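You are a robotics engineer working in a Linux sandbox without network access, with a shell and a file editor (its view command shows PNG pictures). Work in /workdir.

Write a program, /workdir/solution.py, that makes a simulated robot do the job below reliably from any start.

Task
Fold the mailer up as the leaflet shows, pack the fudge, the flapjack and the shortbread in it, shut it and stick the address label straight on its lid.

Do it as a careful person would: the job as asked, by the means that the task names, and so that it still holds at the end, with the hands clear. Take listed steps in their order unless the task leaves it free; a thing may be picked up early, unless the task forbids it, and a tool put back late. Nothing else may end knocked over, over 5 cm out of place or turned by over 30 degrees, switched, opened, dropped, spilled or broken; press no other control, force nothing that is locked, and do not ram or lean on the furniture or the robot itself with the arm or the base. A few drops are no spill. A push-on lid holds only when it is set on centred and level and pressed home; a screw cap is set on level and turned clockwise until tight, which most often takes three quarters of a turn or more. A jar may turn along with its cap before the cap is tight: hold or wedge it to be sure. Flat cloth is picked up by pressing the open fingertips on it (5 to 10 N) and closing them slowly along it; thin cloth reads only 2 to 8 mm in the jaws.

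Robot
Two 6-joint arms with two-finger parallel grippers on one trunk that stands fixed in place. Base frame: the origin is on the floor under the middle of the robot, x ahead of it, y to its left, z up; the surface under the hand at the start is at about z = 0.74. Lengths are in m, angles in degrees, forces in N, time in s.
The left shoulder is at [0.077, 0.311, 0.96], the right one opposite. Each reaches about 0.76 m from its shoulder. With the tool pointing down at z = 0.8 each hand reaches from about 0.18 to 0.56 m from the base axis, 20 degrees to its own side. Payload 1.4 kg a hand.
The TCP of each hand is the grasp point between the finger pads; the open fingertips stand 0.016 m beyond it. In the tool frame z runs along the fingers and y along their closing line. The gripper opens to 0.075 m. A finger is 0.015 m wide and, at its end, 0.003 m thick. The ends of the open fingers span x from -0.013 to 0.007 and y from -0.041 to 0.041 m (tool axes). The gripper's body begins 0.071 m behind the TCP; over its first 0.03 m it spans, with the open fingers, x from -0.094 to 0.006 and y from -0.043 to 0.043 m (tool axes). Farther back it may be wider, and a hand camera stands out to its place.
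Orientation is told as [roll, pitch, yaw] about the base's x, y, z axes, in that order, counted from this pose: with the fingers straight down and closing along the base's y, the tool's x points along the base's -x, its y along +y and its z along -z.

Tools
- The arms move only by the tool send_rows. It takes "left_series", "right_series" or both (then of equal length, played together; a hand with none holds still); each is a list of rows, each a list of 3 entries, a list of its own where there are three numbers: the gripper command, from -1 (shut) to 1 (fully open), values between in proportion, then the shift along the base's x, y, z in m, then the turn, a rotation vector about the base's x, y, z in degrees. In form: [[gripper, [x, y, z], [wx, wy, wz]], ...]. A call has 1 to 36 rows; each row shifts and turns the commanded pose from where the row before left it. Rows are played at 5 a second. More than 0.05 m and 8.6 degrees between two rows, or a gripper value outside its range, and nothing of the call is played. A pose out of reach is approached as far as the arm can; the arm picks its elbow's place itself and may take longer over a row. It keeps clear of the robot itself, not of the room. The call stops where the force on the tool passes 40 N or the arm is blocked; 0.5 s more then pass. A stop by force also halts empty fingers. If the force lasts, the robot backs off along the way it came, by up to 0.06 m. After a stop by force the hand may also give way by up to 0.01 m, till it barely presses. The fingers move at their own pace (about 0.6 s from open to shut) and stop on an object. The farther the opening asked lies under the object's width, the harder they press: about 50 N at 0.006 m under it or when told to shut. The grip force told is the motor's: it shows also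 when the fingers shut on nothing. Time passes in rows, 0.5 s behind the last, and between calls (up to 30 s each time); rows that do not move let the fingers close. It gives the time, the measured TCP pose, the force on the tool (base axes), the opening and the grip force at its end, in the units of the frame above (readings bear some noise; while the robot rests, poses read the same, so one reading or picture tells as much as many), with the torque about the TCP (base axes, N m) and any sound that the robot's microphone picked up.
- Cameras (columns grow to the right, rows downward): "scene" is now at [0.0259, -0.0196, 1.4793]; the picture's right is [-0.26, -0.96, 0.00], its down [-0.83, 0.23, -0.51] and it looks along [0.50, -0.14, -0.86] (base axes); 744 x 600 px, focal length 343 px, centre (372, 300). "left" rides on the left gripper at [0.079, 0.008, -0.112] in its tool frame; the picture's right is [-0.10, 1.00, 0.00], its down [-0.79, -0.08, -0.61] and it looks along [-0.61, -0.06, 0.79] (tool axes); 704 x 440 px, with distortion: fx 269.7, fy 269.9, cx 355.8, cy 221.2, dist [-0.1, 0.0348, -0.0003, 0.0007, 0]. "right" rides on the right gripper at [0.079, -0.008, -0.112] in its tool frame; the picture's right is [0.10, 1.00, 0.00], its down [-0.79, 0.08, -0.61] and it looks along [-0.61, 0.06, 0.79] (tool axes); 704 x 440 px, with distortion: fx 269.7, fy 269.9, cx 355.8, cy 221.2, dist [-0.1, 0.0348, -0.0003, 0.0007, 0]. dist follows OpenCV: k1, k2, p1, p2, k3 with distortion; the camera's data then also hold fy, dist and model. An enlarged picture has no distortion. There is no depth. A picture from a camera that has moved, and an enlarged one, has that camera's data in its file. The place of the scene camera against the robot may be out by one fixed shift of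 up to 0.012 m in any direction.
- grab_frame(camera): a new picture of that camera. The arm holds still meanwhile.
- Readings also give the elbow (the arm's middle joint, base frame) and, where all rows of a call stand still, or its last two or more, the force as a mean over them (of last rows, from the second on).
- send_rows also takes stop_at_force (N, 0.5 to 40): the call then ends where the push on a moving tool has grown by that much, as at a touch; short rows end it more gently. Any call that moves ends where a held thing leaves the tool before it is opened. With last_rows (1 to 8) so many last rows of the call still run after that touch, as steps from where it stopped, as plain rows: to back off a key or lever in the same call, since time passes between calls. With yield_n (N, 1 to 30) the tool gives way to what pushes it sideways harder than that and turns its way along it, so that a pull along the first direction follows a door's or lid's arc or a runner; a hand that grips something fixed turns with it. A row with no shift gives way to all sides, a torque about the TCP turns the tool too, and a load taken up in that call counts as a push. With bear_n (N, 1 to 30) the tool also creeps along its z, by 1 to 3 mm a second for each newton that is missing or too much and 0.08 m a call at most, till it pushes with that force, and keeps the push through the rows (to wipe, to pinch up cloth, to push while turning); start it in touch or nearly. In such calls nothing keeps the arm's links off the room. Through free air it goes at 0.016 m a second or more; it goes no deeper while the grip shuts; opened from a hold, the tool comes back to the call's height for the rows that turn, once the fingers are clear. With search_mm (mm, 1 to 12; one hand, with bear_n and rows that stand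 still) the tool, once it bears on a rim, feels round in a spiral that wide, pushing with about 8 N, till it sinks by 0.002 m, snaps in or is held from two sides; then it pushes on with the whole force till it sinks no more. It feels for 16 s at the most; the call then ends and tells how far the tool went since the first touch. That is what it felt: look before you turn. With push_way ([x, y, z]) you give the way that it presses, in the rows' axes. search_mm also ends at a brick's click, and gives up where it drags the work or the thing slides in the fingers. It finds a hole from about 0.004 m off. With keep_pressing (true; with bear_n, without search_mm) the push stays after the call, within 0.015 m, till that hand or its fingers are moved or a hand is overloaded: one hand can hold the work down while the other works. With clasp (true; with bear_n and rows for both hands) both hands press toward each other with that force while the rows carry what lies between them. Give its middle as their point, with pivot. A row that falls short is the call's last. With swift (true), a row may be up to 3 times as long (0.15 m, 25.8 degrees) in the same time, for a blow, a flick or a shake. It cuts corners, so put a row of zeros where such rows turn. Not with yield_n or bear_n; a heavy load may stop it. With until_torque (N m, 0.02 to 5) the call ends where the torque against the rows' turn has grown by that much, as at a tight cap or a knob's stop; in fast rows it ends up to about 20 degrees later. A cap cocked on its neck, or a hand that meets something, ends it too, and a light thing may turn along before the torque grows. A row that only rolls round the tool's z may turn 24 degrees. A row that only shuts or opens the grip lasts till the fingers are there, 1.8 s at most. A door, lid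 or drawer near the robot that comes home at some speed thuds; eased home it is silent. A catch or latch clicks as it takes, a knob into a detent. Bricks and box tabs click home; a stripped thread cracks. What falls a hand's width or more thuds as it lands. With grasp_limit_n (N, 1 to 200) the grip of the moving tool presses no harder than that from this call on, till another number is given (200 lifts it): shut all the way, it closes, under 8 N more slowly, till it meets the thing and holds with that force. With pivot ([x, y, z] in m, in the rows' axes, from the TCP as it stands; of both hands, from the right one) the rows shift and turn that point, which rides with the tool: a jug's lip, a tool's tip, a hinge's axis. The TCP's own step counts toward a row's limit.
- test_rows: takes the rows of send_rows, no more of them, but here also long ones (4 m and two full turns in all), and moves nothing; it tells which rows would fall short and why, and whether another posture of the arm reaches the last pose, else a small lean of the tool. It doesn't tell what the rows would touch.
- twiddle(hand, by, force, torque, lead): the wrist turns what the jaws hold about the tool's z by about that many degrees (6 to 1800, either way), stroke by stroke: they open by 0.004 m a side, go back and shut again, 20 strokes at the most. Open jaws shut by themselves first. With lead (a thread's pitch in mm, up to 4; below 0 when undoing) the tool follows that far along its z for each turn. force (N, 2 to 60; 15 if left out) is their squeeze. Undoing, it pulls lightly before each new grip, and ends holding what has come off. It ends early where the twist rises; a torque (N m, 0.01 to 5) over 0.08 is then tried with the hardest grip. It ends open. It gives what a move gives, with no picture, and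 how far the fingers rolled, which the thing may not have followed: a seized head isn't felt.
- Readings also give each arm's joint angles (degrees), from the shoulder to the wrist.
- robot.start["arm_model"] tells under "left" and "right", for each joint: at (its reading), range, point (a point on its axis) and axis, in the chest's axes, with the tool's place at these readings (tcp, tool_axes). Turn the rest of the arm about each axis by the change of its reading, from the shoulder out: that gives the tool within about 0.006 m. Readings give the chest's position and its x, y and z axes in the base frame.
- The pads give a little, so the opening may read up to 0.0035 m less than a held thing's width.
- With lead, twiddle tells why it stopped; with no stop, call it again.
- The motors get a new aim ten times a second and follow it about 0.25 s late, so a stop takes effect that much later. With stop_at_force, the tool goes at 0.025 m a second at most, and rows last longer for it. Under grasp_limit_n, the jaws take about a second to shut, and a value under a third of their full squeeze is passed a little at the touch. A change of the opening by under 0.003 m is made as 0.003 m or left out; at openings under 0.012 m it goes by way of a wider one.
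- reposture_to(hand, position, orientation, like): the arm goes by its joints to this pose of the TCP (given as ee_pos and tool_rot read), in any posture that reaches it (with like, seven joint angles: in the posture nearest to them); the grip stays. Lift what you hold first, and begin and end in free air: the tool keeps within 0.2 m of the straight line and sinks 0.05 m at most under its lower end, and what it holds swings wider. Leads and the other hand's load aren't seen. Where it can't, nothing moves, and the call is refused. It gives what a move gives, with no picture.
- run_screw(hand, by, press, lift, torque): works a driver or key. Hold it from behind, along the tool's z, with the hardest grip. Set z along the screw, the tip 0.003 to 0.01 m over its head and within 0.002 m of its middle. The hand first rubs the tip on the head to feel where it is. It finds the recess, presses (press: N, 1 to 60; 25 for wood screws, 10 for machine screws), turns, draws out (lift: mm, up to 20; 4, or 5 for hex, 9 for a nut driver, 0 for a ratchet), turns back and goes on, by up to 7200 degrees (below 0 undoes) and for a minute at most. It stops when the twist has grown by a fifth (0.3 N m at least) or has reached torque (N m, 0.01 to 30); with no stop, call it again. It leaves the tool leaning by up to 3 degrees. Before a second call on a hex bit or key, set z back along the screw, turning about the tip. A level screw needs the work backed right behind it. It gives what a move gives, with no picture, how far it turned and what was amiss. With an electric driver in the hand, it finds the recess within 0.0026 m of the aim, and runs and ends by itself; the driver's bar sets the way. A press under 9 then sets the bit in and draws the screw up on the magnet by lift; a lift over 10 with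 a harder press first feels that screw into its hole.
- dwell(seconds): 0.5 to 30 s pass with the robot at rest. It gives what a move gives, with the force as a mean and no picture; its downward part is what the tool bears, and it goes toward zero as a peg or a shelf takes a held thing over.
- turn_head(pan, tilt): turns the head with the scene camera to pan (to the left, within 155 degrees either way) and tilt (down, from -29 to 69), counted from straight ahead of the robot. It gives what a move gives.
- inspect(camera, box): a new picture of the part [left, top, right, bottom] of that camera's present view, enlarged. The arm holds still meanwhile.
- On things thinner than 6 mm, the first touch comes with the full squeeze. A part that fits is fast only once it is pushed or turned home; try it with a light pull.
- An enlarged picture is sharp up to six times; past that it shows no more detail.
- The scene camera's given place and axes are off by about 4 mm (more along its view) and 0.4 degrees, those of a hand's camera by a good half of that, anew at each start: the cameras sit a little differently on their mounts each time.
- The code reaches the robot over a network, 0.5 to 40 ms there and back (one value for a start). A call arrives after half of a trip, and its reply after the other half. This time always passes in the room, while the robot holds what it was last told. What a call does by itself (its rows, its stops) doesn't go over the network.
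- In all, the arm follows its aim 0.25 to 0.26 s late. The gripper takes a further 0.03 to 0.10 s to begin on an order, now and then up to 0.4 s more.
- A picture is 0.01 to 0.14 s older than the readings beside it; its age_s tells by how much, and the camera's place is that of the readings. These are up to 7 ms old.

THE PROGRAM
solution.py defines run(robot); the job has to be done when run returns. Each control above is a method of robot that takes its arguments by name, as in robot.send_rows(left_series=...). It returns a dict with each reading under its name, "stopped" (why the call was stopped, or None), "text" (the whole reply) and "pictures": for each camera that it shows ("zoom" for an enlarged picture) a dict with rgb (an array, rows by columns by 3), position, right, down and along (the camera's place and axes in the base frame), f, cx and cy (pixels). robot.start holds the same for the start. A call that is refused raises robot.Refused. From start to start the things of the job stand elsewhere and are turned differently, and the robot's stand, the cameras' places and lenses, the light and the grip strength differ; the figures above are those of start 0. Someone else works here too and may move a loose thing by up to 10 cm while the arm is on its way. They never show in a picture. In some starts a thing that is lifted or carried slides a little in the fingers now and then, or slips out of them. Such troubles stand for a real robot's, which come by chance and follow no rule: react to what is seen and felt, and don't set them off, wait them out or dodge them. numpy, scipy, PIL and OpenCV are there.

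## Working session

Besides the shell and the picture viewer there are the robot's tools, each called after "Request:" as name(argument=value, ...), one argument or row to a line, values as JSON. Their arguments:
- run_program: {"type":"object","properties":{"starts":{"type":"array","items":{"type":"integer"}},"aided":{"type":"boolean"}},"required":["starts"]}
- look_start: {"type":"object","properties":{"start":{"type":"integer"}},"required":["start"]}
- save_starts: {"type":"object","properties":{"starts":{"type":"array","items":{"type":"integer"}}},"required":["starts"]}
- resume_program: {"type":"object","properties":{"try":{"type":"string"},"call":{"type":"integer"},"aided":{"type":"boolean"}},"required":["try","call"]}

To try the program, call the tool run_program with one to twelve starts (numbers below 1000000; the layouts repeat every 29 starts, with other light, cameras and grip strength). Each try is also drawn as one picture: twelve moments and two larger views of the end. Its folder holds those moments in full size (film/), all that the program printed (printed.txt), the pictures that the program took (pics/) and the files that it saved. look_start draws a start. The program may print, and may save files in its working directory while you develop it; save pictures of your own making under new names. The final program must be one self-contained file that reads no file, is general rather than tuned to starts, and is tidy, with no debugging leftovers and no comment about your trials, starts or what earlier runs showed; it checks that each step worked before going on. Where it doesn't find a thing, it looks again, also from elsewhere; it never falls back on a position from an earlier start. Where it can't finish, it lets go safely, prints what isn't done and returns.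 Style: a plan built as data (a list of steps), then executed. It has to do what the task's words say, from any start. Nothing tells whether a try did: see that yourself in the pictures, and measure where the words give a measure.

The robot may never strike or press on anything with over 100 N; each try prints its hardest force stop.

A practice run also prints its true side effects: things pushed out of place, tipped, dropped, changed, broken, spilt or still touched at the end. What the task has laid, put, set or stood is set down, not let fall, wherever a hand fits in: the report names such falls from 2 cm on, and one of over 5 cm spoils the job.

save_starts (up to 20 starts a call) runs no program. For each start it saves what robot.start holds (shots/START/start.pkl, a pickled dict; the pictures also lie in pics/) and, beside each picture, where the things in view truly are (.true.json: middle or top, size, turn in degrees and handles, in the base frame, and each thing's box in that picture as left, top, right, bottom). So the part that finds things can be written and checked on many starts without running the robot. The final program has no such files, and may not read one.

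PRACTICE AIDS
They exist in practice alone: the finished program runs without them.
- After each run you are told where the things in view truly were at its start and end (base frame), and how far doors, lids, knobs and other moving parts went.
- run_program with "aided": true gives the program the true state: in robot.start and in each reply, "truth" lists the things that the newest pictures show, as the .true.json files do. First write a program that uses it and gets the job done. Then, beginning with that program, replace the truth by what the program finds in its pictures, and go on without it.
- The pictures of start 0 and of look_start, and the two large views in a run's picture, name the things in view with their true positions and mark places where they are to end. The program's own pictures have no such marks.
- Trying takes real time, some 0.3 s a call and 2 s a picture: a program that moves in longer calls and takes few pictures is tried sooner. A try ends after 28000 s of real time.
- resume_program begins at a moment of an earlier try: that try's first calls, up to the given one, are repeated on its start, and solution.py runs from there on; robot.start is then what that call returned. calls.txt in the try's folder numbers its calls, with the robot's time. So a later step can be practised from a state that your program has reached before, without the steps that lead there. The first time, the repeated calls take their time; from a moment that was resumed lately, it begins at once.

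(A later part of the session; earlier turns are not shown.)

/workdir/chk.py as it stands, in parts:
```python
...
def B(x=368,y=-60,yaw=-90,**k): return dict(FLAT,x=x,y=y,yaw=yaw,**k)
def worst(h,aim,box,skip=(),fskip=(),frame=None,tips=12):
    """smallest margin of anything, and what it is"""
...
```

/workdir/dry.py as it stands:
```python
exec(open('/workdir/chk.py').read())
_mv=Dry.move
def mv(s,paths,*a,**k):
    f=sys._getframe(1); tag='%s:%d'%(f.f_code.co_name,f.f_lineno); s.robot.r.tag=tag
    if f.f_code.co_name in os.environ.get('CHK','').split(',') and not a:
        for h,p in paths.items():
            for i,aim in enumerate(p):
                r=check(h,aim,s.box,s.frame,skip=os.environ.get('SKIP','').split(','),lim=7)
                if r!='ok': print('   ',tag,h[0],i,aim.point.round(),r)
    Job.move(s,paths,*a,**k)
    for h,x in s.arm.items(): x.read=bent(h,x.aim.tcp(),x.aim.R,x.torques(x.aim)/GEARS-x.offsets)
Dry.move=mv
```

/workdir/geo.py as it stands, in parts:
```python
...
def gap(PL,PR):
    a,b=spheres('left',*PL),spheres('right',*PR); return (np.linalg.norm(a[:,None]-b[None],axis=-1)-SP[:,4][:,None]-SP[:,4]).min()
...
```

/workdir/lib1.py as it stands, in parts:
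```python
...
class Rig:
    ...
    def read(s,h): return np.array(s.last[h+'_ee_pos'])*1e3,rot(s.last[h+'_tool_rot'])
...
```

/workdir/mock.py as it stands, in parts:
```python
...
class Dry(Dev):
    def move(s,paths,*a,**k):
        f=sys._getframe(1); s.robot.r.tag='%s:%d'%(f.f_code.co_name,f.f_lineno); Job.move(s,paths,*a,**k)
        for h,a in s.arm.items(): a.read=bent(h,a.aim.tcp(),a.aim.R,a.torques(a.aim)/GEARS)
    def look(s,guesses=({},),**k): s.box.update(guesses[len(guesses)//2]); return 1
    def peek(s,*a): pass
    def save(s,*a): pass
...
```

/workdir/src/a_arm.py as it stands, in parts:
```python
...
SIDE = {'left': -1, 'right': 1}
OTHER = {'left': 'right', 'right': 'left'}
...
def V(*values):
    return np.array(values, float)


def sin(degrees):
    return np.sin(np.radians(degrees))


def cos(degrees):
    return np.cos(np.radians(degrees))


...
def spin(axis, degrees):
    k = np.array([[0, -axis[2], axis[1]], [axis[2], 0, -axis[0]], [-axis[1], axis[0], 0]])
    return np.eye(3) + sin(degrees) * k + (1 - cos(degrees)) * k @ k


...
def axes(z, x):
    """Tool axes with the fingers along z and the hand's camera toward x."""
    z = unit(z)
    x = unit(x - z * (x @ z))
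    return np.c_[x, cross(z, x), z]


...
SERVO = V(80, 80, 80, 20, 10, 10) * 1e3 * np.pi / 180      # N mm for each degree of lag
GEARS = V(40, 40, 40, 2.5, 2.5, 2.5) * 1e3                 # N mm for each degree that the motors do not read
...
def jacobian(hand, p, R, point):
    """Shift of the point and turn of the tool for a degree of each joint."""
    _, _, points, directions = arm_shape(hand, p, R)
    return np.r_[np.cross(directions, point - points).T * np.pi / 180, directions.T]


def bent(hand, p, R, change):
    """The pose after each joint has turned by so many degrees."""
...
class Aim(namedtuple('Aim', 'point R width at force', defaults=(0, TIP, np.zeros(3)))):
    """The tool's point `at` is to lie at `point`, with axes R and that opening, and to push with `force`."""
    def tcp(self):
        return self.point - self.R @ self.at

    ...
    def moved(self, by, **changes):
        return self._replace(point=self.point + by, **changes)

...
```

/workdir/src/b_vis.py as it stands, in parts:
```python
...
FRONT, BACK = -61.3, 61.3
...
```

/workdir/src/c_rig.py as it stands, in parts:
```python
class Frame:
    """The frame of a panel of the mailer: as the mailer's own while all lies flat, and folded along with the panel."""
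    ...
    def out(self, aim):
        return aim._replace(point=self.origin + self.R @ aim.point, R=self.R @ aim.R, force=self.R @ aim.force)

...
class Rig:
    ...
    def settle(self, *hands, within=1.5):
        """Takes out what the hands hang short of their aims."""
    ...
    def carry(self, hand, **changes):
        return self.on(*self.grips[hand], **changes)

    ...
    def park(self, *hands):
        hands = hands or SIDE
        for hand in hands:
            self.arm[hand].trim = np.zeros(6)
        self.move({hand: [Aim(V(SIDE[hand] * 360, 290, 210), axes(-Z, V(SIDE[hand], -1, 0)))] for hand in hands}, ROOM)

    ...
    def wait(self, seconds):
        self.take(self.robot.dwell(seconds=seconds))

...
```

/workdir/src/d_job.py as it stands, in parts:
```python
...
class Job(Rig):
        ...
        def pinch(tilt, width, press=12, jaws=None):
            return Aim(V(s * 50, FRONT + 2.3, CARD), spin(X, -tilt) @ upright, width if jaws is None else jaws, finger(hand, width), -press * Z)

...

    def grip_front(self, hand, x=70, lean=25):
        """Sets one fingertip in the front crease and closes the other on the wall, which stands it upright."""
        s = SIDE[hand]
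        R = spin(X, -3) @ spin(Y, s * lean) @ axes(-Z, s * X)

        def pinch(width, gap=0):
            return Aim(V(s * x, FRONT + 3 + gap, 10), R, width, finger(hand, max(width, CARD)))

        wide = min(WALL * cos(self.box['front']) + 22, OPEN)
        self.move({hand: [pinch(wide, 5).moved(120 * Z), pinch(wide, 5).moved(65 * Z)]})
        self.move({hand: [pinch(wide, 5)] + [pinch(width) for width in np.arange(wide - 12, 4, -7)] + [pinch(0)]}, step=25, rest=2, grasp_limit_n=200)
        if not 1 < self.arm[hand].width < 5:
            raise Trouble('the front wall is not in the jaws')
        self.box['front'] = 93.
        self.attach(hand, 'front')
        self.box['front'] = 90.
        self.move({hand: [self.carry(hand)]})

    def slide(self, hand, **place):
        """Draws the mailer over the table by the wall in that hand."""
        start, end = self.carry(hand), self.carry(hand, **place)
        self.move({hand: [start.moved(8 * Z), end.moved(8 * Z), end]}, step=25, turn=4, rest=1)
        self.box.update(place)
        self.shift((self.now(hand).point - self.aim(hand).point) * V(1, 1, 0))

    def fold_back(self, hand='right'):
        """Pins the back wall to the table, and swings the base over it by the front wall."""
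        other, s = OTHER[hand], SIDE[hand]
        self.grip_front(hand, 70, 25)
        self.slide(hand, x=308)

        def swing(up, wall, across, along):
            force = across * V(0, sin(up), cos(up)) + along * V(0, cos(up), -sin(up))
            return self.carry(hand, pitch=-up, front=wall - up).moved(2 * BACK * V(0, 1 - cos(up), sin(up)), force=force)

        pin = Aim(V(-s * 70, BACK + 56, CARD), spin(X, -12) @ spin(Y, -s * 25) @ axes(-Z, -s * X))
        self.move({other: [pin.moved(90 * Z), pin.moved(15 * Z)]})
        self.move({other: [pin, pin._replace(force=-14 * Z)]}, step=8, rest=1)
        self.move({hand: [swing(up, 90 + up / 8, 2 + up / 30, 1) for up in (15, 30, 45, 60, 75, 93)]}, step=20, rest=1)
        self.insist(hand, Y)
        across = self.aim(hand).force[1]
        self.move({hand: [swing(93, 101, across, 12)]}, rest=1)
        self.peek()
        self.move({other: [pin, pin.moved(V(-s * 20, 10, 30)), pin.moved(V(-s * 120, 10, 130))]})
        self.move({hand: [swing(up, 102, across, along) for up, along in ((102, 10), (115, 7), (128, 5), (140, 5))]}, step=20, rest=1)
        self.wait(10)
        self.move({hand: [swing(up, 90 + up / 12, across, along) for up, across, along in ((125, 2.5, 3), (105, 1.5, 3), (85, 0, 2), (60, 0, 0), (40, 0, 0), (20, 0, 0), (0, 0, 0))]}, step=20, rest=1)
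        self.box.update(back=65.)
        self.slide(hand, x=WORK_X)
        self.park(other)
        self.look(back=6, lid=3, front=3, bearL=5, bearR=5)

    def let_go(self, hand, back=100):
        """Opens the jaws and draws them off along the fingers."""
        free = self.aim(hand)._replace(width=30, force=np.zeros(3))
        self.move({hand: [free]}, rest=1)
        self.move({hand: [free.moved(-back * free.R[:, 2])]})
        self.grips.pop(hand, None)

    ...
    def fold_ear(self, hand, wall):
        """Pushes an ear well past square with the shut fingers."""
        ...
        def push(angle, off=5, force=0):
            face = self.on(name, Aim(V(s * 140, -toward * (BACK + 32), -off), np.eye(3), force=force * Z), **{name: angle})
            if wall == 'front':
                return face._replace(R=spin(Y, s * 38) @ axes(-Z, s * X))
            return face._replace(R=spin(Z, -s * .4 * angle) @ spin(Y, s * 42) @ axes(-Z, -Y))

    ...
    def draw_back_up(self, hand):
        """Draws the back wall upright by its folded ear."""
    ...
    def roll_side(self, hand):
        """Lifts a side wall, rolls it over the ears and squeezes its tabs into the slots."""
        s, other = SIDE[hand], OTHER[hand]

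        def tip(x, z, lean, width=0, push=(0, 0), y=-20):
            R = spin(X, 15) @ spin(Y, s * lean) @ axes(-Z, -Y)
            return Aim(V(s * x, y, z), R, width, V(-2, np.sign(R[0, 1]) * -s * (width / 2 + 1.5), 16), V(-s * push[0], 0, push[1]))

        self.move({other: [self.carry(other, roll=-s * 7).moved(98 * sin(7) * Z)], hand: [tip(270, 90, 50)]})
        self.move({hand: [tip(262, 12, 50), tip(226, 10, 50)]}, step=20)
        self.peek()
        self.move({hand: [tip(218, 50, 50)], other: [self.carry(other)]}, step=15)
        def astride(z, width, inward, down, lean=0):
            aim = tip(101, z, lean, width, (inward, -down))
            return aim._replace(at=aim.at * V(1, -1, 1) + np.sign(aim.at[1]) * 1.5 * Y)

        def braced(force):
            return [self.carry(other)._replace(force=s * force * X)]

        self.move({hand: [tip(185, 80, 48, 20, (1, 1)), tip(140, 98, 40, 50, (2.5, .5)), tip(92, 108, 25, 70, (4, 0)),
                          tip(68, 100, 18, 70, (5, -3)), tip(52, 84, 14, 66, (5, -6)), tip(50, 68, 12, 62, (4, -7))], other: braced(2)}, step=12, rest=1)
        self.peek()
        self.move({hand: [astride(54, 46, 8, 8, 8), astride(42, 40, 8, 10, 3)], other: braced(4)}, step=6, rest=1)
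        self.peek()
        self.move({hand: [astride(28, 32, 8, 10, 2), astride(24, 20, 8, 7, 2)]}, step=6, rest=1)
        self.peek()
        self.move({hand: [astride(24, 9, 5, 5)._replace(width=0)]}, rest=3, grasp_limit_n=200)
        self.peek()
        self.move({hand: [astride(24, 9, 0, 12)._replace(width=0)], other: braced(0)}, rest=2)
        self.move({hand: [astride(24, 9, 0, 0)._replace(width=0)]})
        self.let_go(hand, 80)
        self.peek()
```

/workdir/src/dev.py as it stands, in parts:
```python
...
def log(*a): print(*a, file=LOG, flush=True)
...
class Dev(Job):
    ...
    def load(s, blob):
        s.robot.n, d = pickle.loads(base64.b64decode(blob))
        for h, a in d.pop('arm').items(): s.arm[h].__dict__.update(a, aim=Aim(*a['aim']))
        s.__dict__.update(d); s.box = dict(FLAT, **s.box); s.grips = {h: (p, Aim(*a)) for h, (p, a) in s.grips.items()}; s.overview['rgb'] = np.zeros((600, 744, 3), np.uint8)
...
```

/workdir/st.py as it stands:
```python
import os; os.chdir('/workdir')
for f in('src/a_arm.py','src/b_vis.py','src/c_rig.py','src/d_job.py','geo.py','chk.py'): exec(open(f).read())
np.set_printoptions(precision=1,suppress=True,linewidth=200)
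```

View /workdir/pics/m.png

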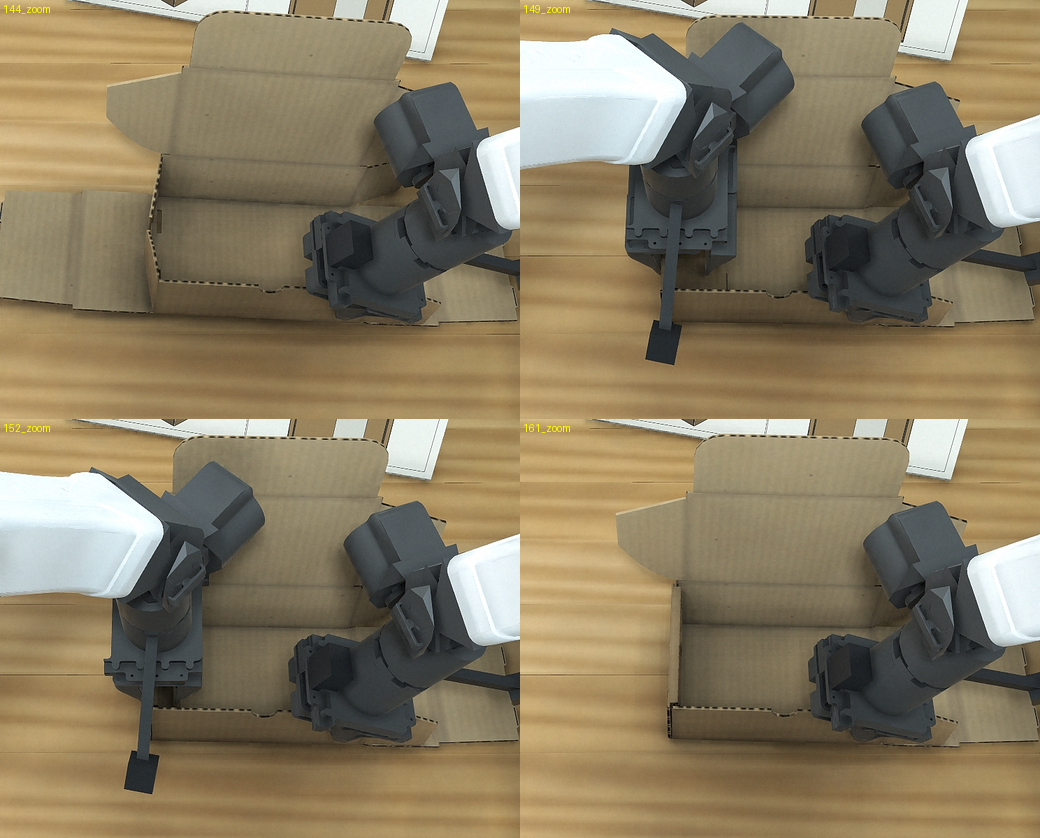

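```bash
cd /workdir; cat > e.py <<'E'
def main(g):
    on=Aim(V(-93,-12,71),axes(-Z,-X),40)
    g.move({'left':[on.moved(V(-60,0,70)),on.moved(15*Z)]}); g.settle('left')
    for f in (0,5,10,16,22):
        g.move({'left':[on._replace(force=-f*Z)]},step=8,rest=2); g.peek(); log(g.robot.last['text'][:0])
    g.move({'left':[on,on.moved(20*Z)]},rest=1); log(g.robot.last['text'], list(g.robot.last)); g.peek()
    g.wait(5); g.peek()
E
./mk 044 left; python3 mock.py
```

```text
resume 044_start11 130
y0 None 10s
   main:949 {'gap': 14}
   main:950 {'gap': 15}
```

Request:
resume_program(
  try="044_start11",
  call=130,
  aided=true,
)

```text
start 11: the program ran to its end; ended at 235 s after 18 calls; force stops 0; side effects: bakes box front is still touched; picture: runs/045_start11/film.png
truly, at the start (base frame, m): mailer middle [0.342, -0.106, 0.741], turned -85.0 degrees; fudge middle [0.335, 0.254, 0.756], turned -86.0 degrees; mailer inside top [0.346, -0.106, 0.743], turned -85.0 degrees; flapjack middle [0.422, 0.264, 0.756], turned -83.0 degrees; shortbread middle [0.508, 0.275, 0.756], turned -80.0 degrees; address label middle [0.362, -0.491, 0.815], turned -59.0 degrees; orange t-shirt middle [0.321, 0.461, 0.751], its own corners (two of the hem, then the upper outer ends) [[0.44, 0.485, 0.753], [0.438, 0.42, 0.749], [0.352, 0.391, 0.749], [0.353, 0.534, 0.751]], the middle of its top edge [0.446, 0.464, 0.748], 27% lying open; mailer front wall middle [0.246, -0.114, 0.741], turned to 0.0 degrees (shut 90.0, open 0.0); mailer right front ear middle [0.257, -0.236, 0.741], turned to -0.0 degrees (shut 90.0, open 0.0); mailer right outer wall middle [0.352, -0.239, 0.741], turned to 0.0 degrees (shut 90.0, open 0.0); mailer right wall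 top middle [0.355, -0.277, 0.741], turned to 0.0 degrees (shut 90.0, open 0.0); mailer back wall middle [0.438, -0.099, 0.741], turned to -0.0 degrees (shut 90.0, open 0.0); mailer right back ear middle [0.446, -0.221, 0.741], turned to 0.0 degrees (shut 90.0, open 0.0); mailer right inner wall middle [0.358, -0.314, 0.741], turned to 0.0 degrees (shut 90.0, open 0.0); mailer left front ear middle [0.237, 0.008, 0.741], turned to -0.0 degrees (shut 90.0, open 0.0); mailer left outer wall middle [0.331, 0.026, 0.741], turned to 0.0 degrees (shut 90.0, open 0.0)
truly, at the end (base frame, m): mailer middle [0.398, -0.095, 0.742], turned -92.0 degrees; fudge middle [0.335, 0.254, 0.756], turned -86.0 degrees; mailer inside top [0.402, -0.095, 0.743], turned -92.0 degrees; flapjack middle [0.422, 0.264, 0.756], turned -83.0 degrees; shortbread middle [0.508, 0.275, 0.756], turned -80.0 degrees; address label middle [0.362, -0.491, 0.815], turned -59.0 degrees; mailer left wall top middle [0.4, 0.0, 0.811], turned to 89.6 degrees (shut 90.0, open 0.0); mailer right front ear middle [0.332, -0.216, 0.775], turned to 0.1 degrees (shut 90.0, open 0.0); mailer left inner wall middle [0.4, -0.004, 0.777], turned to 89.8 degrees (shut 90.0, open 0.0); mailer left outer wall middle [0.4, 0.004, 0.776], turned to 89.6 degrees (shut 90.0, open 0.0); mailer left front ear middle [0.366, 0.001, 0.775], turned to 89.5 degrees (shut 90.0, open 0.0); mailer front wall middle [0.336, -0.093, 0.776], turned to 89.1 degrees (shut 90.0, open 0.0); mailer left back ear middle [0.435, -0.001, 0.776], turned to 89.5 degrees (shut 90.0, open 0.0); mailer right outer wall middle [0.394, -0.228, 0.742], turned to 0.4 degrees (shut 90.0, open 0.0); mailer left lid wing middle [0.467, 0.016, 0.871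], turned to 1.0 degrees (shut 90.0, open 0.0); mailer right wall top middle [0.393, -0.266, 0.742], turned to 1.1 degrees (shut 90.0, open 0.0)
truly, parts that move: mailer front wall turns from 90 (shut) to 0 (open) degrees: 0 at the start, 0 to 90.9 on the way, 89.1 at the end; mailer right front ear turns from 90 (shut) to 0 (open) degrees: -0 at the start, -0 to 0.2 on the way, 0.1 at the end; mailer right outer wall turns from 90 (shut) to 0 (open) degrees: 0 at the start, 0 to 2.3 on the way, 0.4 at the end; mailer right wall top turns from 90 (shut) to 0 (open) degrees: 0 at the start, 0 to 1.7 on the way, 1.1 at the end; mailer back wall turns from 90 (shut) to 0 (open) degrees: -0 at the start, -0 to 152.2 on the way, 86 at the end; mailer right back ear turns from 90 (shut) to 0 (open) degrees: 0 at the start, -23.5 to 0.2 on the way, -22.8 at the end; mailer right inner wall turns from 90 (shut) to 0 (open) degrees: 0 at the start, 0 to 0.2 on the way, 0.2 at the end; mailer left front ear turns from 90 (shut) to 0 (open) degrees: -0 at the start, -0 to 139.5 on the way, 89.5 at the end
```

```bash
cd /workdir; ./lg 58 260 | grep -v '^$'
```

```text
/workdir/runs/045_start11
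131 220s main:947 l [ 3. -1.  0.][-1.   0.2  0.6] F[10  9  0] w40.0/0 M(398 -96 1|-92 t0) topL=78 innerL=102 outerL=90 fearL=90 front=89 bearL=90
132 220s settle:544 l [ 1.3 -3.7 -5.6][-1.   0.7 -0. ] F[ 9 10  0] w40.0/0 M(398 -96 1|-92 t0) topL=78 innerL=102 outerL=90 fearL=90 front=89 bearL=90
133 221s settle:544 l [ 1.6 -0.1 -1.2][-0.2  0.4 -0. ] F[10 10  1] w40.0/0 M(398 -95 1|-92 t0) topL=78 innerL=101 outerL=90 fearL=90 front=89 bearL=90
134 222s settle:544 l [ 0.   0.  -0.1][-0.1  0.2  0.1] F[ 1  1 -1] w40.0/0 M(398 -95 1|-92 t0) topL=78 innerL=101 outerL=90 fearL=90 front=89 bearL=90
135 224s main:949 l [2.  2.1 7.7][ 0.5 -0.4  0.1] F[1 0 1] w40.0/0 M(398 -95 1|-92 t0) topL=78 innerL=101 outerL=90 fearL=90 bearL=90 front=89
136   zoom M(398 -95 1|-92 t0) topL=78 innerL=101 outerL=90 fearL=90 bearL=90 front=89
137   SOUND ['heard: click, click'] ['heard']
137 225s main:949 l [1.  0.4 2.4][ 0.1 -0.3 -0. ] F[ 1 -1  4] w40.0/0 heard: click, click M(398 -95 1|-92 t0) topL=81 innerL=98 outerL=90 fearL=90 bearL=90 front=89
138   zoom M(398 -95 1|-92 t0) topL=81 innerL=98 outerL=90 fearL=90 bearL=90 front=89
139 226s main:949 l [ 1.2 -0.2  1.8][-0.1 -0.5 -0. ] F[ 4  3 10] w39.8/0 M(398 -95 1|-92 t0) topL=81 innerL=98 outerL=90 fearL=90 bearL=90 front=89
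140   zoom M(398 -95 1|-92 t0) topL=81 innerL=98 outerL=90 fearL=90 bearL=90 front=89
141 227s main:949 l [ 1.7 -0.7  0.8][-0.2 -0.8 -0.1] F[ 3  2 16] w39.8/0 M(398 -95 1|-92 t0) topL=88 innerL=91 outerL=90 fearL=90 bearL=90 front=89
142   zoom M(398 -95 1|-92 t0) topL=88 innerL=91 outerL=90 fearL=90 bearL=90 front=89
143 228s main:949 l [ 1.5 -1.1  0.2][-0.4 -0.9 -0.1] F[ 0  0 20] w39.8/0 M(398 -95 1|-92 t0) topL=90 innerL=90 outerL=90 fearL=90 bearL=90 front=89
144   zoom M(398 -95 1|-92 t0) topL=90 innerL=90 outerL=90 fearL=90 bearL=90 front=89
145 230s main:950 l [-0.1 -0.2 -4.8][-0.3 -0.  -0. ] F[-1  1 -1] w40.0/0 M(398 -95 1|-92 t0) topL=90 innerL=90 outerL=90 fearL=90 front=89 bearL=90
clock: 229.7
left_ee_pos: [0.3851, -0.0083, 0.8456]
left_tool_rot: [1.6, -0.7, -91.2]
left_force: [0.8, 0.7, -1.3]
left_ft_torque: [-0.05, 0.03, -0.02]
left_gripper_width: 0.04
left_grasp_force: 0.2
left_joint angles: [47.6, 50.4, 0.0, 62.9, 65.1, 90.7, -43.6]
left_elbow: [0.2111, 0.1351, 1.1279]
right_ee_pos: [0.332, -0.1654, 0.7739]
right_tool_rot: [-1.1, -28.4, 89.8]
right_force: [1.0, -1.9, 0.8]
right_ft_torque: [-0.07, -0.04, 0.0]
right_gripper_width: 0.0023
right_grasp_force: 32.3
right_joint angles: [19.4, 19.8, 0.0, 134.4, 14.3, 63.8, -67.5]
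right_elbow: [0.1632, -0.2641, 1.2078]
left joints allow a turn about the tool's z of: [70.0, -170.0]
chest position: [-0.0001, -0.0, 0.9599]
chest axes: [[1.0, 0.0, 0.0], [0.0, 1.0, 0.0], [0.0, 0.0, 1.0]]
head pan, tilt: [-0.1, 60.0] ['stopped', 'text', 'clock', 'left_ee_pos', 'left_tool_rot', 'left_force', 'left_ft_torque', 'left_gripper_width', 'left_grasp_force', 'left_joint angles', 'left_elbow', 'right_ee_pos', 'right_tool_rot', 'right_force', 'right_ft_to
146   zoom M(398 -95 1|-92 t0) topL=90 innerL=90 outerL=90 fearL=90 front=89 bearL=90
147 wait 5 M(398 -95 1|-92 t0) topL=90 innerL=90 outerL=90 fearL=90 front=89 bearL=90
148   zoom M(398 -95 1|-92 t0) topL=90 innerL=90 outerL=90 fearL=90 front=89 bearL=90
162_zoom.png 169_zoom.png 171_zoom.png 173_zoom.png 175_zoom.png 177_zoom.png 179_zoom.png 182_zoom.png 
```

```bash
cd /workdir; cat > lay2.py <<'E'
import json,numpy as np,glob
def things(n):
    T={}
    for f in glob.glob(f'/workdir/shots/{n}/pics/*.true.json'):
        d=json.load(open(f)); d=d if isinstance(d,list) else d.get('things') or d.get('truth')
        for x in d: T[x['name']]=x
    return T
def corners(c,yaw,a,b):
    u=np.array([np.cos(np.radians(yaw)),np.sin(np.radians(yaw))]);v=np.array([-u[1],u[0]])
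    return np.array([np.array(c[:2])*1e3+i*a/2*u+j*b/2*v for i,j in((1,1),(1,-1),(-1,-1),(-1,1))])
if __name__=='__main__':
  for n in range(20):
    T=things(n); m=T['mailer']; f=T['flapjack']; l=T.get('address label'); 
    bd=corners(f['centre'],f['yaw'],120,260)
    s='%2d M(%4d %4d|%4d) board(%d %d|%d) right edge y %d'%(n,m['centre'][0]*1e3,m['centre'][1]*1e3,m['yaw'],f['centre'][0]*1e3,f['centre'][1]*1e3,f['yaw'],bd[:,1].min())
    if l:
        yaw=l['yaw']; c=np.array(l['centre'][:2])+.038*np.array([-np.sin(np.radians(yaw)),np.cos(np.radians(yaw))]); fd=corners(c,yaw,120,118)
        s+='  label(%d %d|%d) feeder x %d..%d left edge y %d  gap %d'%(l['centre'][0]*1e3,l['centre'][1]*1e3,yaw,fd[:,0].min(),fd[:,0].max(),fd[:,1].max(),bd[:,1].min()-fd[:,1].max())
    print(s, 'fudge x %d'%(T['fudge']['centre'][0]*1e3))
E
python3 lay2.py
```

```text
 0 M( 452  -91| -61) board(472 259|-96) right edge y 185  label(478 -478|-63) feeder x 432..591 left edge y -380  gap 566 fudge x 386
 1 M( 474   14|-123) board(488 319|-72) right edge y 221  label(451 -290|-111) feeder x 409..563 left edge y -226  gap 448 fudge x 406
 2 M( 441 -147| -88) board(493 206|-98) right edge y 128  label(461 -510|-57) feeder x 410..575 left edge y -406  gap 535 fudge x 406
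 3 M( 343  -25| -63) board(394 344|-113) right edge y 237  label(383 -383|-89) feeder x 360..481 left edge y -321  gap 559 fudge x 314
 4 M( 440   -2| -61) board(588 300|-81) right edge y 220  label(478 -372|-72) feeder x 439..588 left edge y -284  gap 505 fudge x 502
 5 M( 383 -176|-106) board(428 209|-82) right edge y 131  label(402 -502|-90) feeder x 381..499 left edge y -442  gap 573 fudge x 341
 6 M( 367  -17| -59) board(381 294|-93) right edge y 227  label(362 -362|-74) feeder x 325..471 left edge y -277  gap 504 fudge x 294
 7 M( 361 -134| -96) board(396 178|-104) right edge y 88  label(389 -547|-72) feeder x 350..499 left edge y -459  gap 548 fudge x 312
 8 M( 342  -12| -87) board(323 325|-83) right edge y 249  label(349 -407|-64) feeder x 303..462 left edge y -310  gap 560 fudge x 237
 9 M( 391  -34|-115) board(455 303|-80) right edge y 221  label(441 -409|-96) feeder x 413..543 left edge y -347  gap 568 fudge x 369
10 M( 353   26| -94) board(410 334|-89) right edge y 271  label(333 -325|-107) feeder x 295..443 left edge y -261  gap 533 fudge x 323
11 M( 342 -106| -85) board(422 264|-83) right edge y 188  label(362 -491|-59) feeder x 313..476 left edge y -389  gap 578 fudge x 335
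12 M( 430  -20| -58) board(469 293|-90) right edge y 233  label(423 -392|-103) feeder x 389..531 left edge y -328  gap 561 fudge x 382
13 M( 420  -96| -61) board(480 288|-84) right edge y 214  label(411 -391|-116) feeder x 365..524 left edge y -327  gap 542 fudge x 394
14 M( 387  -96|-108) board(394 230|94) right edge y 161  label(400 -490|-102) feeder x 366..507 left edge y -426  gap 588 fudge x 481
15 M( 335 -140| -68) board(394 231|-96) right edge y 157  label(329 -490|-80) feeder x 297..434 left edge y -414  gap 571 fudge x 307
16 M( 325   14|-120) board(362 419|-91) right edge y 356  label(327 -280|-55) feeder x 275..440 left edge y -175  gap 531 fudge x 275
17 M( 357   38|-105) board(488 363|77) right edge y 275  label(390 -333|-91) feeder x 367..488 left edge y -272  gap 547 fudge x 573
18 M( 356  -34| -85) board(437 311|-81) right edge y 231  label(333 -431|-97) feeder x 304..436 left edge y -368  gap 600 fudge x 351
19 M( 400  -84| -85) board(460 247|-97) right edge y 171  label(432 -418|-95) feeder x 405..533 left edge y -356  gap 528 fudge x 374
```

```bash
cd /workdir; cat > t6.py <<'E'
exec(open('st.py').read())
s=-1
def tip(x, z, lean, width=0, push=(0, 0), y=-20):
    R = spin(X, 15) @ spin(Y, s * lean) @ axes(-Z, -Y)
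    return Aim(V(s * x, y, z), R, width, V(-2, np.sign(R[0, 1]) * -s * (width / 2 + 1.5), 16), V(-s * push[0], 0, push[1]))
def astride(z, width, inward, down, lean=0):
    aim = tip(101, z, lean, width, (inward, -down))
    return aim._replace(at=aim.at * V(1, -1, 1) + np.sign(aim.at[1]) * 1.5 * Y)
path=[tip(92, 108, 25, 70, (4, 0)),tip(68, 100, 18, 70, (5, -3)), tip(52, 84, 14, 66, (5, -6)), tip(50, 68, 12, 62, (4, -7)),astride(54, 46, 8, 8, 8), astride(42, 40, 8, 10, 3),astride(28, 32, 8, 10, 2), astride(24, 20, 8, 7, 2),astride(24, 9, 5, 5)]
def cmd(h,aim,b):
    a=Frame(b).out(aim); T=jacobian(h,a.tcp(),a.R,a.point)[:3].T@a.force*180/np.pi
    return (*bent(h,a.tcp(),a.R,T*(1/SERVO+1/GEARS)),a.width)
for hx,hz,hl in((70,10,25),(57,35,35),(55,40,40),(52,40,45),(48,42,50)):
    o=[]
    for y0 in(-138,-60,0,60,110):
        b=B(x=380,y=y0,front=90,back=88,outerR=90*(hz>10),topR=90*(hz>10),innerR=90*(hz>10),fearR=90*(hz>10),bearR=90*(hz>10))
        H=Aim(V(hx,FRONT,hz),spin(Y,hl)@axes(-Z,X),3,force=-4*X)
        g=[gap(cmd('left',p,b),cmd('right',H,b)) for p in path]
        m=worst('right',H,b,fskip=('front',))
        o.append('%3.0f@%d %3.0f %-15s'%(min(g),np.argmin(g),*m))
    print(hx,hz,hl,*o)
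E
python3 t6.py
```

```text
70 10 25  24@5   0 fearR:f+1 d55    22@5   0 fearR:f+1 d55    21@5   0 fearR:f+1 d55    20@5   0 fearR:f+1 d55    20@5   0 fearR:f+1 d55  
57 35 35  35@4   4 topR:f-1 d55     33@4   4 topR:f-1 d55     33@4   4 topR:f-1 d55     33@4   4 topR:f-1 d55     33@4   4 topR:f-1 d55   
55 40 40  44@4   4 innerR:f-1 d40   42@4   4 innerR:f-1 d40   42@4   4 innerR:f-1 d40   42@4   4 innerR:f-1 d40   42@4   4 innerR:f-1 d40 
52 40 45  51@4   2 topR:f-1 d55     50@4   2 topR:f-1 d55     50@4   2 topR:f-1 d55     50@4   2 topR:f-1 d55     50@4   2 topR:f-1 d55   
48 42 50  55@4   0 topR:f-1 d55     55@4   0 topR:f-1 d55     55@4   0 topR:f-1 d55     53@4   0 topR:f-1 d55     52@4   0 topR:f-1 d55   
```

```bash
cd /workdir; python3 - <<'E'
s=open('src/d_job.py').read()
s=s.replace('''    def grip_front(self, hand, x=70, lean=25):''','''    def grip_front(self, hand, x=70, z=10, lean=32):''')
s=s.replace("FRONT + 3 + gap, 10), R, width","FRONT + 3 + gap, z), R, width")
s=s.replace("self.grip_front(hand, 70, 25)","self.grip_front(hand, lean=25)")
s=s.replace("pinch(wide, 5).moved(120 * Z), pinch(wide, 5).moved(65 * Z)","pinch(wide, 5).moved((130 - z) * Z), pinch(wide, 5).moved((80 - z) * Z)")
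s=s.replace("""self.move({other: [self.carry(other, roll=-s * 7).moved(98 * sin(7) * Z)], hand: [tip(270, 90, 50)]})
        self.move({hand: [tip(262, 12, 50), tip(226, 10, 50)]}, step=20)
        self.peek()
        self.move({hand: [tip(218, 50, 50)], other: [self.carry(other)]}, step=15)
""","""self.move({other: [self.carry(other, roll=-s * 10).moved((98 * sin(10) + 2) * Z)], hand: [tip(266, 90, 40)]})
        self.move({hand: [tip(259, 20, 40), tip(225, 16, 42)]}, step=20)
        self.peek()
        self.move({hand: [tip(217, 52, 48)], other: [self.carry(other)]}, step=15)

""")
a=s.index("        self.move({hand: [astride(24, 9, 0, 12)")
s=s[:a]+'''        self.move({hand: [astride(24, 9, 0, 0)._replace(width=0)], other: braced(0)})
        self.let_go(hand, 70)
        self.seat(hand)

    def seat(self, hand):
        """Presses on the rolled wall's ridge till its tabs click into the slots."""
        s, side = SIDE[hand], 'LR'[SIDE[hand] > 0]
        ridge = Aim(V(s * 93, -12, 71), axes(-Z, s * X), 40)
        self.move({hand: [ridge.moved(V(s * 10, -10, 28)), ridge.moved(12 * Z)]})
        self.move({hand: [ridge._replace(force=-force * Z) for force in (0, 7, 14, 21)]}, step=8, rest=3)
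        self.move({hand: [ridge, ridge.moved(V(s * 10, -10, 40))]})
        self.box.update({name + side: 90. for name in ('fear', 'bear', 'outer', 'top', 'inner')})

    def change_hands(self, hand, **place):
        """Passes the front wall to this hand, which takes it clear of the finished side."""
        self.let_go(OTHER[hand])
        self.park()
        self.box['front'] = 82.
        self.look(front=5, back=5)
        self.grip_front(hand, 50, 40, 40)
        self.slide(hand, **place)
'''
open('src/d_job.py','w').write(s)
E
cat > e.py <<'E'
def main(g):
    g.seat('left'); g.change_hands('left',x=380,y=0,yaw=-90); g.look(back=6,bearR=8); g.save('swap')
    g.fold_ear('right','back'); g.peek(); g.draw_back_up('right'); g.fold_ear('right','front'); g.park('right')
    g.look(back=6); g.save('ears')
    g.roll_side('right'); g.let_go('left'); g.park(); g.look(back=6,front=5,lid=4); g.save('walls')
E
./mk 044 left; python3 mock.py; cat > e2.py <<'E'
def main(g):
    g.grip_front('right'); g.slide('right',x=380,yaw=-90); g.look(back=6)
    g.fold_ear('left','back'); g.peek(); g.draw_back_up('left'); g.fold_ear('left','front'); g.park('left')
    g.roll_side('left')
    g.change_hands('left',x=380,y=min(g.box['y']+110,100),yaw=-90); g.look(back=6,bearR=8); g.save('swap')
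    g.fold_ear('right','back'); g.peek(); g.draw_back_up('right'); g.fold_ear('right','front'); g.park('right')
    g.roll_side('right'); g.let_go('left'); g.park()
E
sed -i "s#'src/dev.py','e.py'#'src/dev.py',os.environ.get('E','e.py')#; s/^import sys,glob/import os,sys,glob/" mk
E=e2.py ./mk 044 back2; python3 mock.py -160 -60 110; ./mk 044 left
```

```text
resume 044_start11 130
y0 None 77s
   seat:872 {'gap': 14}
   seat:873 {'gap': 15}
resume 044_start11 87
y0 -160.0 134s
   fold_ear:817 {'r j4': 1}
   seat:871 {'l reach': 9}
   seat:872 {'l reach': 11}
   seat:873 {'l reach': 12}
y0 -60.0 132s
y0 110.0 133s
   fold_ear:817 {'l j4': 0, 'l j6': 0}
y0 None 132s
resume 044_start11 130
```

Request:
resume_program(
  try="044_start11",
  call=130,
  aided=true,
)

```text
start 11: the program ran to its end; ended at 307 s after 53 calls; force stops 0; side effects: none; picture: runs/046_start11/film.png
truly, at the start (base frame, m): mailer middle [0.342, -0.106, 0.741], turned -85.0 degrees; fudge middle [0.335, 0.254, 0.756], turned -86.0 degrees; mailer inside top [0.346, -0.106, 0.743], turned -85.0 degrees; flapjack middle [0.422, 0.264, 0.756], turned -83.0 degrees; shortbread middle [0.508, 0.275, 0.756], turned -80.0 degrees; address label middle [0.362, -0.491, 0.815], turned -59.0 degrees; orange t-shirt middle [0.321, 0.461, 0.751], its own corners (two of the hem, then the upper outer ends) [[0.44, 0.485, 0.753], [0.438, 0.42, 0.749], [0.352, 0.391, 0.749], [0.353, 0.534, 0.751]], the middle of its top edge [0.446, 0.464, 0.748], 27% lying open; mailer front wall middle [0.246, -0.114, 0.741], turned to 0.0 degrees (shut 90.0, open 0.0); mailer right front ear middle [0.257, -0.236, 0.741], turned to -0.0 degrees (shut 90.0, open 0.0); mailer right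 outer wall middle [0.352, -0.239, 0.741], turned to 0.0 degrees (shut 90.0, open 0.0); mailer right wall top middle [0.355, -0.277, 0.741], turned to 0.0 degrees (shut 90.0, open 0.0); mailer back wall middle [0.438, -0.099, 0.741], turned to -0.0 degrees (shut 90.0, open 0.0); mailer right back ear middle [0.446, -0.221, 0.741], turned to 0.0 degrees (shut 90.0, open 0.0); mailer right inner wall middle [0.358, -0.314, 0.741], turned to 0.0 degrees (shut 90.0, open 0.0); mailer left front ear middle [0.237, 0.008, 0.741], turned to -0.0 degrees (shut 90.0, open 0.0); mailer left outer wall middle [0.331, 0.026, 0.741], turned to 0.0 degrees (shut 90.0, open 0.0)
truly, at the end (base frame, m): mailer middle [0.382, 0.0, 0.741], turned -90.0 degrees; fudge middle [0.335, 0.254, 0.756], turned -86.0 degrees; mailer inside top [0.386, 0.0, 0.743], turned -90.0 degrees; flapjack middle [0.422, 0.264, 0.756], turned -83.0 degrees; shortbread middle [0.508, 0.275, 0.756], turned -80.0 degrees; address label middle [0.362, -0.491, 0.815], turned -59.0 degrees; orange t-shirt middle [0.321, 0.461, 0.751], its own corners (two of the hem, then the upper outer ends) [[0.44, 0.485, 0.753], [0.438, 0.42, 0.749], [0.352, 0.391, 0.749], [0.353, 0.534, 0.751]], the middle of its top edge [0.446, 0.464, 0.748], 27% lying open; label feeder middle [0.394, -0.471, 0.777], turned -59.0 degrees; home bakes board middle [0.422, 0.264, 0.744], turned -83.0 degrees; mailer right lid wing middle [0.452, -0.112, 0.871], turned to -0.0 degrees (shut 90.0, open 0.0); mailer left lid wing middle [0.45, 0.113, 0.871], turned to 1.0 degrees (shut 90.0, open 0.0); mailer right wall top middle [0.383, -0.095, 0.812], turned to 69.5 degrees (shut 90.0, open 0.0); mailer left wall top middle [0.382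, 0.095, 0.811], turned to 90.3 degrees (shut 90.0, open 0.0); mailer right outer wall middle [0.383, -0.098, 0.776], turned to 89.9 degrees (shut 90.0, open 0.0); mailer right inner wall middle [0.383, -0.091, 0.779], turned to 109.1 degrees (shut 90.0, open 0.0); mailer left outer wall middle [0.382, 0.098, 0.776], turned to 89.6 degrees (shut 90.0, open 0.0)
truly, parts that move: mailer front wall turns from 90 (shut) to 0 (open) degrees: 0 at the start, 0 to 91.1 on the way, 90.2 at the end; mailer right front ear turns from 90 (shut) to 0 (open) degrees: -0 at the start, -0 to 145.5 on the way, 89.6 at the end; mailer right outer wall turns from 90 (shut) to 0 (open) degrees: 0 at the start, 0 to 90.3 on the way, 89.9 at the end; mailer right wall top turns from 90 (shut) to 0 (open) degrees: 0 at the start, 0 to 99.3 on the way, 69.5 at the end; mailer back wall turns from 90 (shut) to 0 (open) degrees: -0 at the start, -0 to 88.8 on the way, 88.1 at the end; mailer right back ear turns from 90 (shut) to 0 (open) degrees: 0 at the start, -22.8 to 142.3 on the way, 89.6 at the end; mailer right inner wall turns from 90 (shut) to 0 (open) degrees: 0 at the start, 0 to 109.9 on the way, 109.1 at the end; mailer left front ear turns from 90 (shut) to 0 (open) degrees: -0 at the start, -0 to 89.6 on the way, 89.5 at the end
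```

```bash
cd /workdir; ./lg 70 250 | sed -E 's/(fearL|bearL|outerL|topL|innerL)=(89|90|91) ?//g'
```

```text
/workdir/runs/046_start11
131 219s seat:871 l [ 3.4 -1.4  0.9][-0.7 -0.1  0.4] F[-7 -7 -1] w40.0/0 M(398 -96 1|-92 t0) topL=78 innerL=102 front=89 
132   SOUND ['heard: click, click'] ['heard']
132 221s seat:872 l [ 4.8 -1.8 -0.3][-0.6  0.5  0.4] F[-1 -1 20] w39.8/0 heard: click, click M(398 -96 1|-92 t0) front=89
133 223s seat:873 l [ 5.1  1.3 -2.1][-0.4  0.5  0.5] F[3 3 1] w40.0/0 M(398 -95 1|-92 t0) front=89 innerL=88 
134 224s let_go:771 r [2.1 0.2 0.6][ 0.  -0.1 -0.2] F[2 0 0] w30.4/0 M(398 -95 0|-92 t0) front=89 innerL=88 
135 225s let_go:772 r [ 0.  -1.  -2.6][-0.6  0.   0.2] F[-1 -1 -4] w30.4/0 M(398 -95 0|-92 t0) innerL=88 back~87
137   zoom M(398 -95 0|-92 t0) bearR=-23
   fit (389.9 -100.3|-91.9) front=88 back=87 fearR=-3 bearR=-24 q0.66 
138 232s grip_front:725 l [ 3.8 -0.5  0.6][-0.6  0.4  0.1] F[1 1 3] w25.5/0 M(398 -95 0|-92 t0) front=89 innerL=88 back=88
139 234s grip_front:726 l [6.5 1.  3.6][ 0.1 -0.  -0.4] F[-2 -4  2] w2.1/53 M(396 -98 2|-92 t1) front=91 innerL=88 back=88
140 234s grip_front:732 l [ 4.3  1.2 -1.9][-1.   0.1 -0.4] F[ 4  9 -3] w2.1/53 M(398 -101 1|-92 t0) front=91 innerL=88 back=88
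141 236s slide:737 l [ 4.3 -2.  -1.7][-1.1  0.3 -0.6] F[0 0 1] w2.1/54 M(381 -4 2|-90 t1) front=90 innerL=88 back=88
142   zoom M(381 -4 2|-90 t1) front=90 innerL=88 back=88
   fit (374.2 -8.5|-90.7) front=90 back=87 fearR=-3 bearR=-22 q0.65 
== saved swap at call 142 236s
143 240s fold_ear:817 r [-1.2  0.4  1.3][ 0.5  0.1 -0.2] F[ 0  9 -2] w0.0/41 M(381 -4 2|-90 t1) bearR=-23 front=90 innerL=88 
144 243s fold_ear:818 r [-1.4  1.8  2.6][ 0.7  0.5 -0.2] F[ 2 -1  2] w0.0/41 M(382 -3 2|-90 t1) bearR=142 front=90 innerL=88 back=89 
145 wait 4 M(382 -3 2|-90 t1) bearR=142 front=90 innerL=88 back=89 
146 249s fold_ear:820 r [-3.   0.5  1.4][ 0.3  0.  -0.4] F[-2  2 -3] w0.0/41 M(382 -3 2|-90 t1) bearR=82 front=90 innerL=88 
147 250s fold_ear:821 r [-0.8  0.5 -2.3][ 0.4 -0.4 -0.3] F[-1  3 -2] w0.0/41 M(382 -3 2|-90 t1) front=90 innerL=88 
148   zoom M(382 -3 2|-90 t1) front=90 innerL=88 
149 253s draw_back_up:828 r [-0.9 -3.8  2.8][0.2 0.1 0.1] F[ 3 -7  3] w41.6/0 M(382 -3 2|-90 t1) bearR=82 front=90 innerL=88 
150 254s draw_back_up:829 r [-2.3 -2.   2.4][0.2 0.4 0.5] F[ 1 -2  1] w2.1/53 M(383 -3 2|-90 t1) bearR=90 front=90 innerL=88 
151 256s draw_back_up:830 r [-5.6  8.4 12.5][2.  1.3 0.2] F[0 1 6] w2.1/52 M(385 -1 3|-90 t1) bearR=90 front=91 
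152 257s draw_back_up:831 r [-4.3  8.7  8.8][ 3.1  0.8 -0.3] F[ 2 -3  0] w2.1/53 M(384 -2 2|-90 t1) bearR=91 front=90 back=86
153 258s let_go:771 r [-1.1  2.5  3.7][ 1.2  0.2 -0.1] F[-1  0  1] w30.2/0 M(384 -2 2|-90 t1) bearR=82 front=90 
154 259s let_go:772 r [-1.4  1.1 -0.2][0.2 0.2 0.3] F[-2  2 -3] w30.2/0 M(383 -2 2|-90 t1) front=90 bearR=82 
155 264s fold_ear:817 r [-1.7  1.4  0.9][0.1 0.5 0.1] F[ 0  4 -3] w0.0/41 M(383 -2 2|-90 t1) front=90 bearR=82
156 268s fold_ear:818 r [-2.9 -5.6  0.1][-1.4  1.   0.4] F[ 2 -1  1] w0.0/41 M(385 0 1|-90 t0) fearR=146 front=90 bearR=82 back=88
157 wait 4 M(385 0 1|-90 t0) fearR=145 front=90 bearR=82 back=88
158 273s fold_ear:820 r [-0.2  1.2 -2.6][-0.4 -0.   0.3] F[-1  2 -1] w0.0/41 M(385 0 1|-90 t0) fearR=84 front=90 bearR=82 
159 274s fold_ear:821 r [ 0.5 -1.2 -3. ][-0.8 -0.   0.2] F[-3  2 -5] w0.0/41 M(385 0 1|-90 t0) front=90 fearR=84
161   zoom M(385 0 1|-90 t0) front=90 back=88 fearR=84 bearR=82
   fit (378.3 -5.8|-90.2) front=90 back=87 fearR=80 bearR=80 q0.64 
== saved ears at call 161 277s
162 279s roll_side:842 l [ 1.9 -0.4 -6.2][-0.7  1.3  0.1] F[0 1 0] w2.1/53 r [0.7 1.5 1.1][ 0.4 -0.3  0.4] F[-1 -1  1] w0.0/40 M(382 -5 16|-90 t9) front=90 back=88 fearR=84
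163 281s roll_side:843 r [0.9 2.3 2.2][ 0.3 -0.2 -0.4] F[4 2 0] w0.0/41 M(382 -5 16|-90 t9) front=90 back=88 fearR=84
164   zoom M(382 -5 16|-90 t9) front=90 back=88 fearR=84
165 282s roll_side:845 r [-0.  -1.  -6.2][-0.4 -1.  -0.5] F[ 0  1 -3] w0.0/40 l [ 4.5 -1.1 -0.3][-0.7 -0.4 -0.5] F[-2 -3  1] w2.1/53 M(382 -9 5|-90 t1) innerR=8 front=90 topR=8 outerR=19 fearR=84 bearR=82
166 286s roll_side:854 r [-5.5 -8.2 -6. ][-1.  1.  1.] F[ 1 -2  2] w61.9/0 l [ 3.9 -2.4 -1.4][-1.1  0.1 -0.3] F[-1  0  0] w2.1/53 M(381 -7 2|-90 t1) innerR=11 topR=96 fearR=90 outerR=90 front=90 bearR=90 
167   zoom M(381 -7 2|-90 t1) innerR=11 topR=96 fearR=90 outerR=90 front=90 bearR=90 
168   STOP stopped in row 5 (right hand): the held thing left the tool; the comma
168 289s roll_side:857 r [ 4.5 -7.7  0.4][-1.5 -0.3 -0.2] F[0 1 0] w39.5/0 l [-0.5 -2.3 -3.8][-0.6  1.  -1.2] F[-1  0  0] w2.1/53 M(381 -5 1|-91 t0) fearR=90 topR=99 innerR=34 outerR=90 front=90 bearR=90 
169   zoom M(381 -5 1|-91 t0) fearR=90 topR=99 innerR=34 outerR=90 front=90 bearR=90 
170 290s roll_side:859 r [-2.4 -9.8  3. ][-2.4  0.3 -0.4] F[ 7  1 11] w22.9/20 M(381 -3 1|-91 t0) fearR=90 innerR=67 outerR=90 topR=94 front=90 bearR=90 
171   zoom M(381 -3 1|-91 t0) fearR=90 innerR=67 outerR=90 topR=94 front=90 bearR=90 
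172 292s roll_side:861 r [-7.6 -9.6  3.1][-2.7  2.9 -0. ] F[ 7 -2  8] w18.5/47 M(380 -2 0|-90 t0) fearR=90 innerR=85 outerR=90 topR=82 front=91 bearR=90 
173   zoom M(380 -2 0|-90 t0) fearR=90 innerR=86 outerR=90 topR=81 front=91 bearR=90 
174 293s roll_side:863 r [-3.6 -5.6  4.2][-1.2  1.   0.5] F[0 0 4] w8.3/53 l [-2.9 -1.1 -3.6][-0.4  0.8  0.2] F[1 3 0] w2.1/53 M(382 0 1|-90 t0) fearR=90 innerR=110 outerR=90 topR=70 front=90 bearR=90 
175 294s let_go:771 r [-5.  -2.1  1.3][-0.5  1.3  0.3] F[-1  0  0] w30.4/0 M(382 0 1|-90 t0) fearR=90 innerR=109 outerR=90 topR=69 front=90 bearR=90 
176 295s let_go:772 r [-2.7 -3.3 -3.2][-0.7  1.   0.3] F[-2  2 -2] w30.4/0 M(382 0 1|-90 t0) topR=69 front=90 fearR=90 innerR=109 outerR=90 bearR=90
177 299s seat:871 r [-1.9 -1.3  0.1][-0.6 -0.5 -0.2] F[ 3 -4  1] w39.5/0 M(382 0 1|-90 t0) topR=69 front=90 innerR=109 outerR=90 fearR=90 bearR=90
178 301s seat:872 r [-3.8 -1.   0.9][-0.6 -0.3 -0.1] F[-1  1 20] w39.5/0 M(382 0 1|-90 t0) topR=70 innerR=109 outerR=90 front=90 fearR=90 bearR=90 
179 302s seat:873 r [-4.6 -0.5 -0.2][-0.5 -0.4  0.2] F[-3  5 -2] w39.5/0 M(382 0 1|-90 t0) topR=70 front=90 innerR=109 outerR=90 fearR=90 
180 303s let_go:771 l [-1.9 -0.5 -3. ][-0.1  0.6  0.2] F[ 1  2 -2] w30.2/0 M(382 0 0|-90 t0) topR=70 front=90 innerR=109 outerR=90 fearR=90 
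181 304s let_go:772 l [ 0.2 -0.5 -1.7][-0.2  0.   0.4] F[ 3  5 -3] w30.2/0 M(382 0 0|-90 t0) topR=70 innerR=109 outerR=90 fearR=90 bearR=90 
183   zoom M(382 0 0|-90 t0) topR=70 fearR=90 outerR=90 innerR=109
   fit (375.2 -4.8|-89.9) front=89 back=87 lid=-2 fearR=90 bearR=90 outerR=90 topR=90 innerR=90 q0.74 
== saved walls at call 183 307s
163_zoom.png 171_zoom.png 176_zoom.png 183_zoom.png 198_zoom.png 201_zoom.png 205_zoom.png 207_zoom.png 209_zoom.png 211_zoom.png 222_zoom.png 
```

```bash
cd /workdir
python3 - <<'E'
s=open('src/d_job.py').read()
a=s.index("        self.move({hand: [astride(24, 9, 5, 5)"); b=s.index("        self.let_go(hand, 70)\n        self.seat")
s=s[:a]+'''        shut = astride(27, 9, 0, 0)._replace(width=0)
        self.move({hand: [shut], other: braced(0)}, rest=4, grasp_limit_n=200)
        self.peek()
        self.move({hand: [shut]}, rest=3, grasp_limit_n=12)
        for force in (8, 16, 22, 28):
            self.move({hand: [shut._replace(force=-force * Z)]}, rest=2)
        self.move({hand: [shut]}, grasp_limit_n=200)
'''+s[b:]
open('src/d_job.py','w').write(s)
E
cat > e.py <<'E'
def main(g):
    g.roll_side('right'); g.let_go('left'); g.park(); g.look(back=6,front=5,lid=4); g.save('walls')
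E
./mk 046 ears; cat > lg <<'E'
#!/bin/bash
# lg [n] [width] [run]: log of the newest run
d=$(ls -d /workdir/runs/$3* | tail -1); echo $d; tail -${1:-200} $d/log.txt | sed -E 's/(fear[LR]|bear[LR]|outer[LR]|top[LR]|inner[LR]|front|back)=(88|89|90|91) ?//g; s/\[ +/[/g; s/  +/ /g' | grep -v -E '^[0-9]+ (zoom|wait [0-9]+) (M\([^)]*\))? *$|SOUND' | cut -c1-${2:-210}; ls $d/pics | grep png | sed 's/.png//' | tr '\n' ' '
E
```

```text
resume 046_start11 161
```

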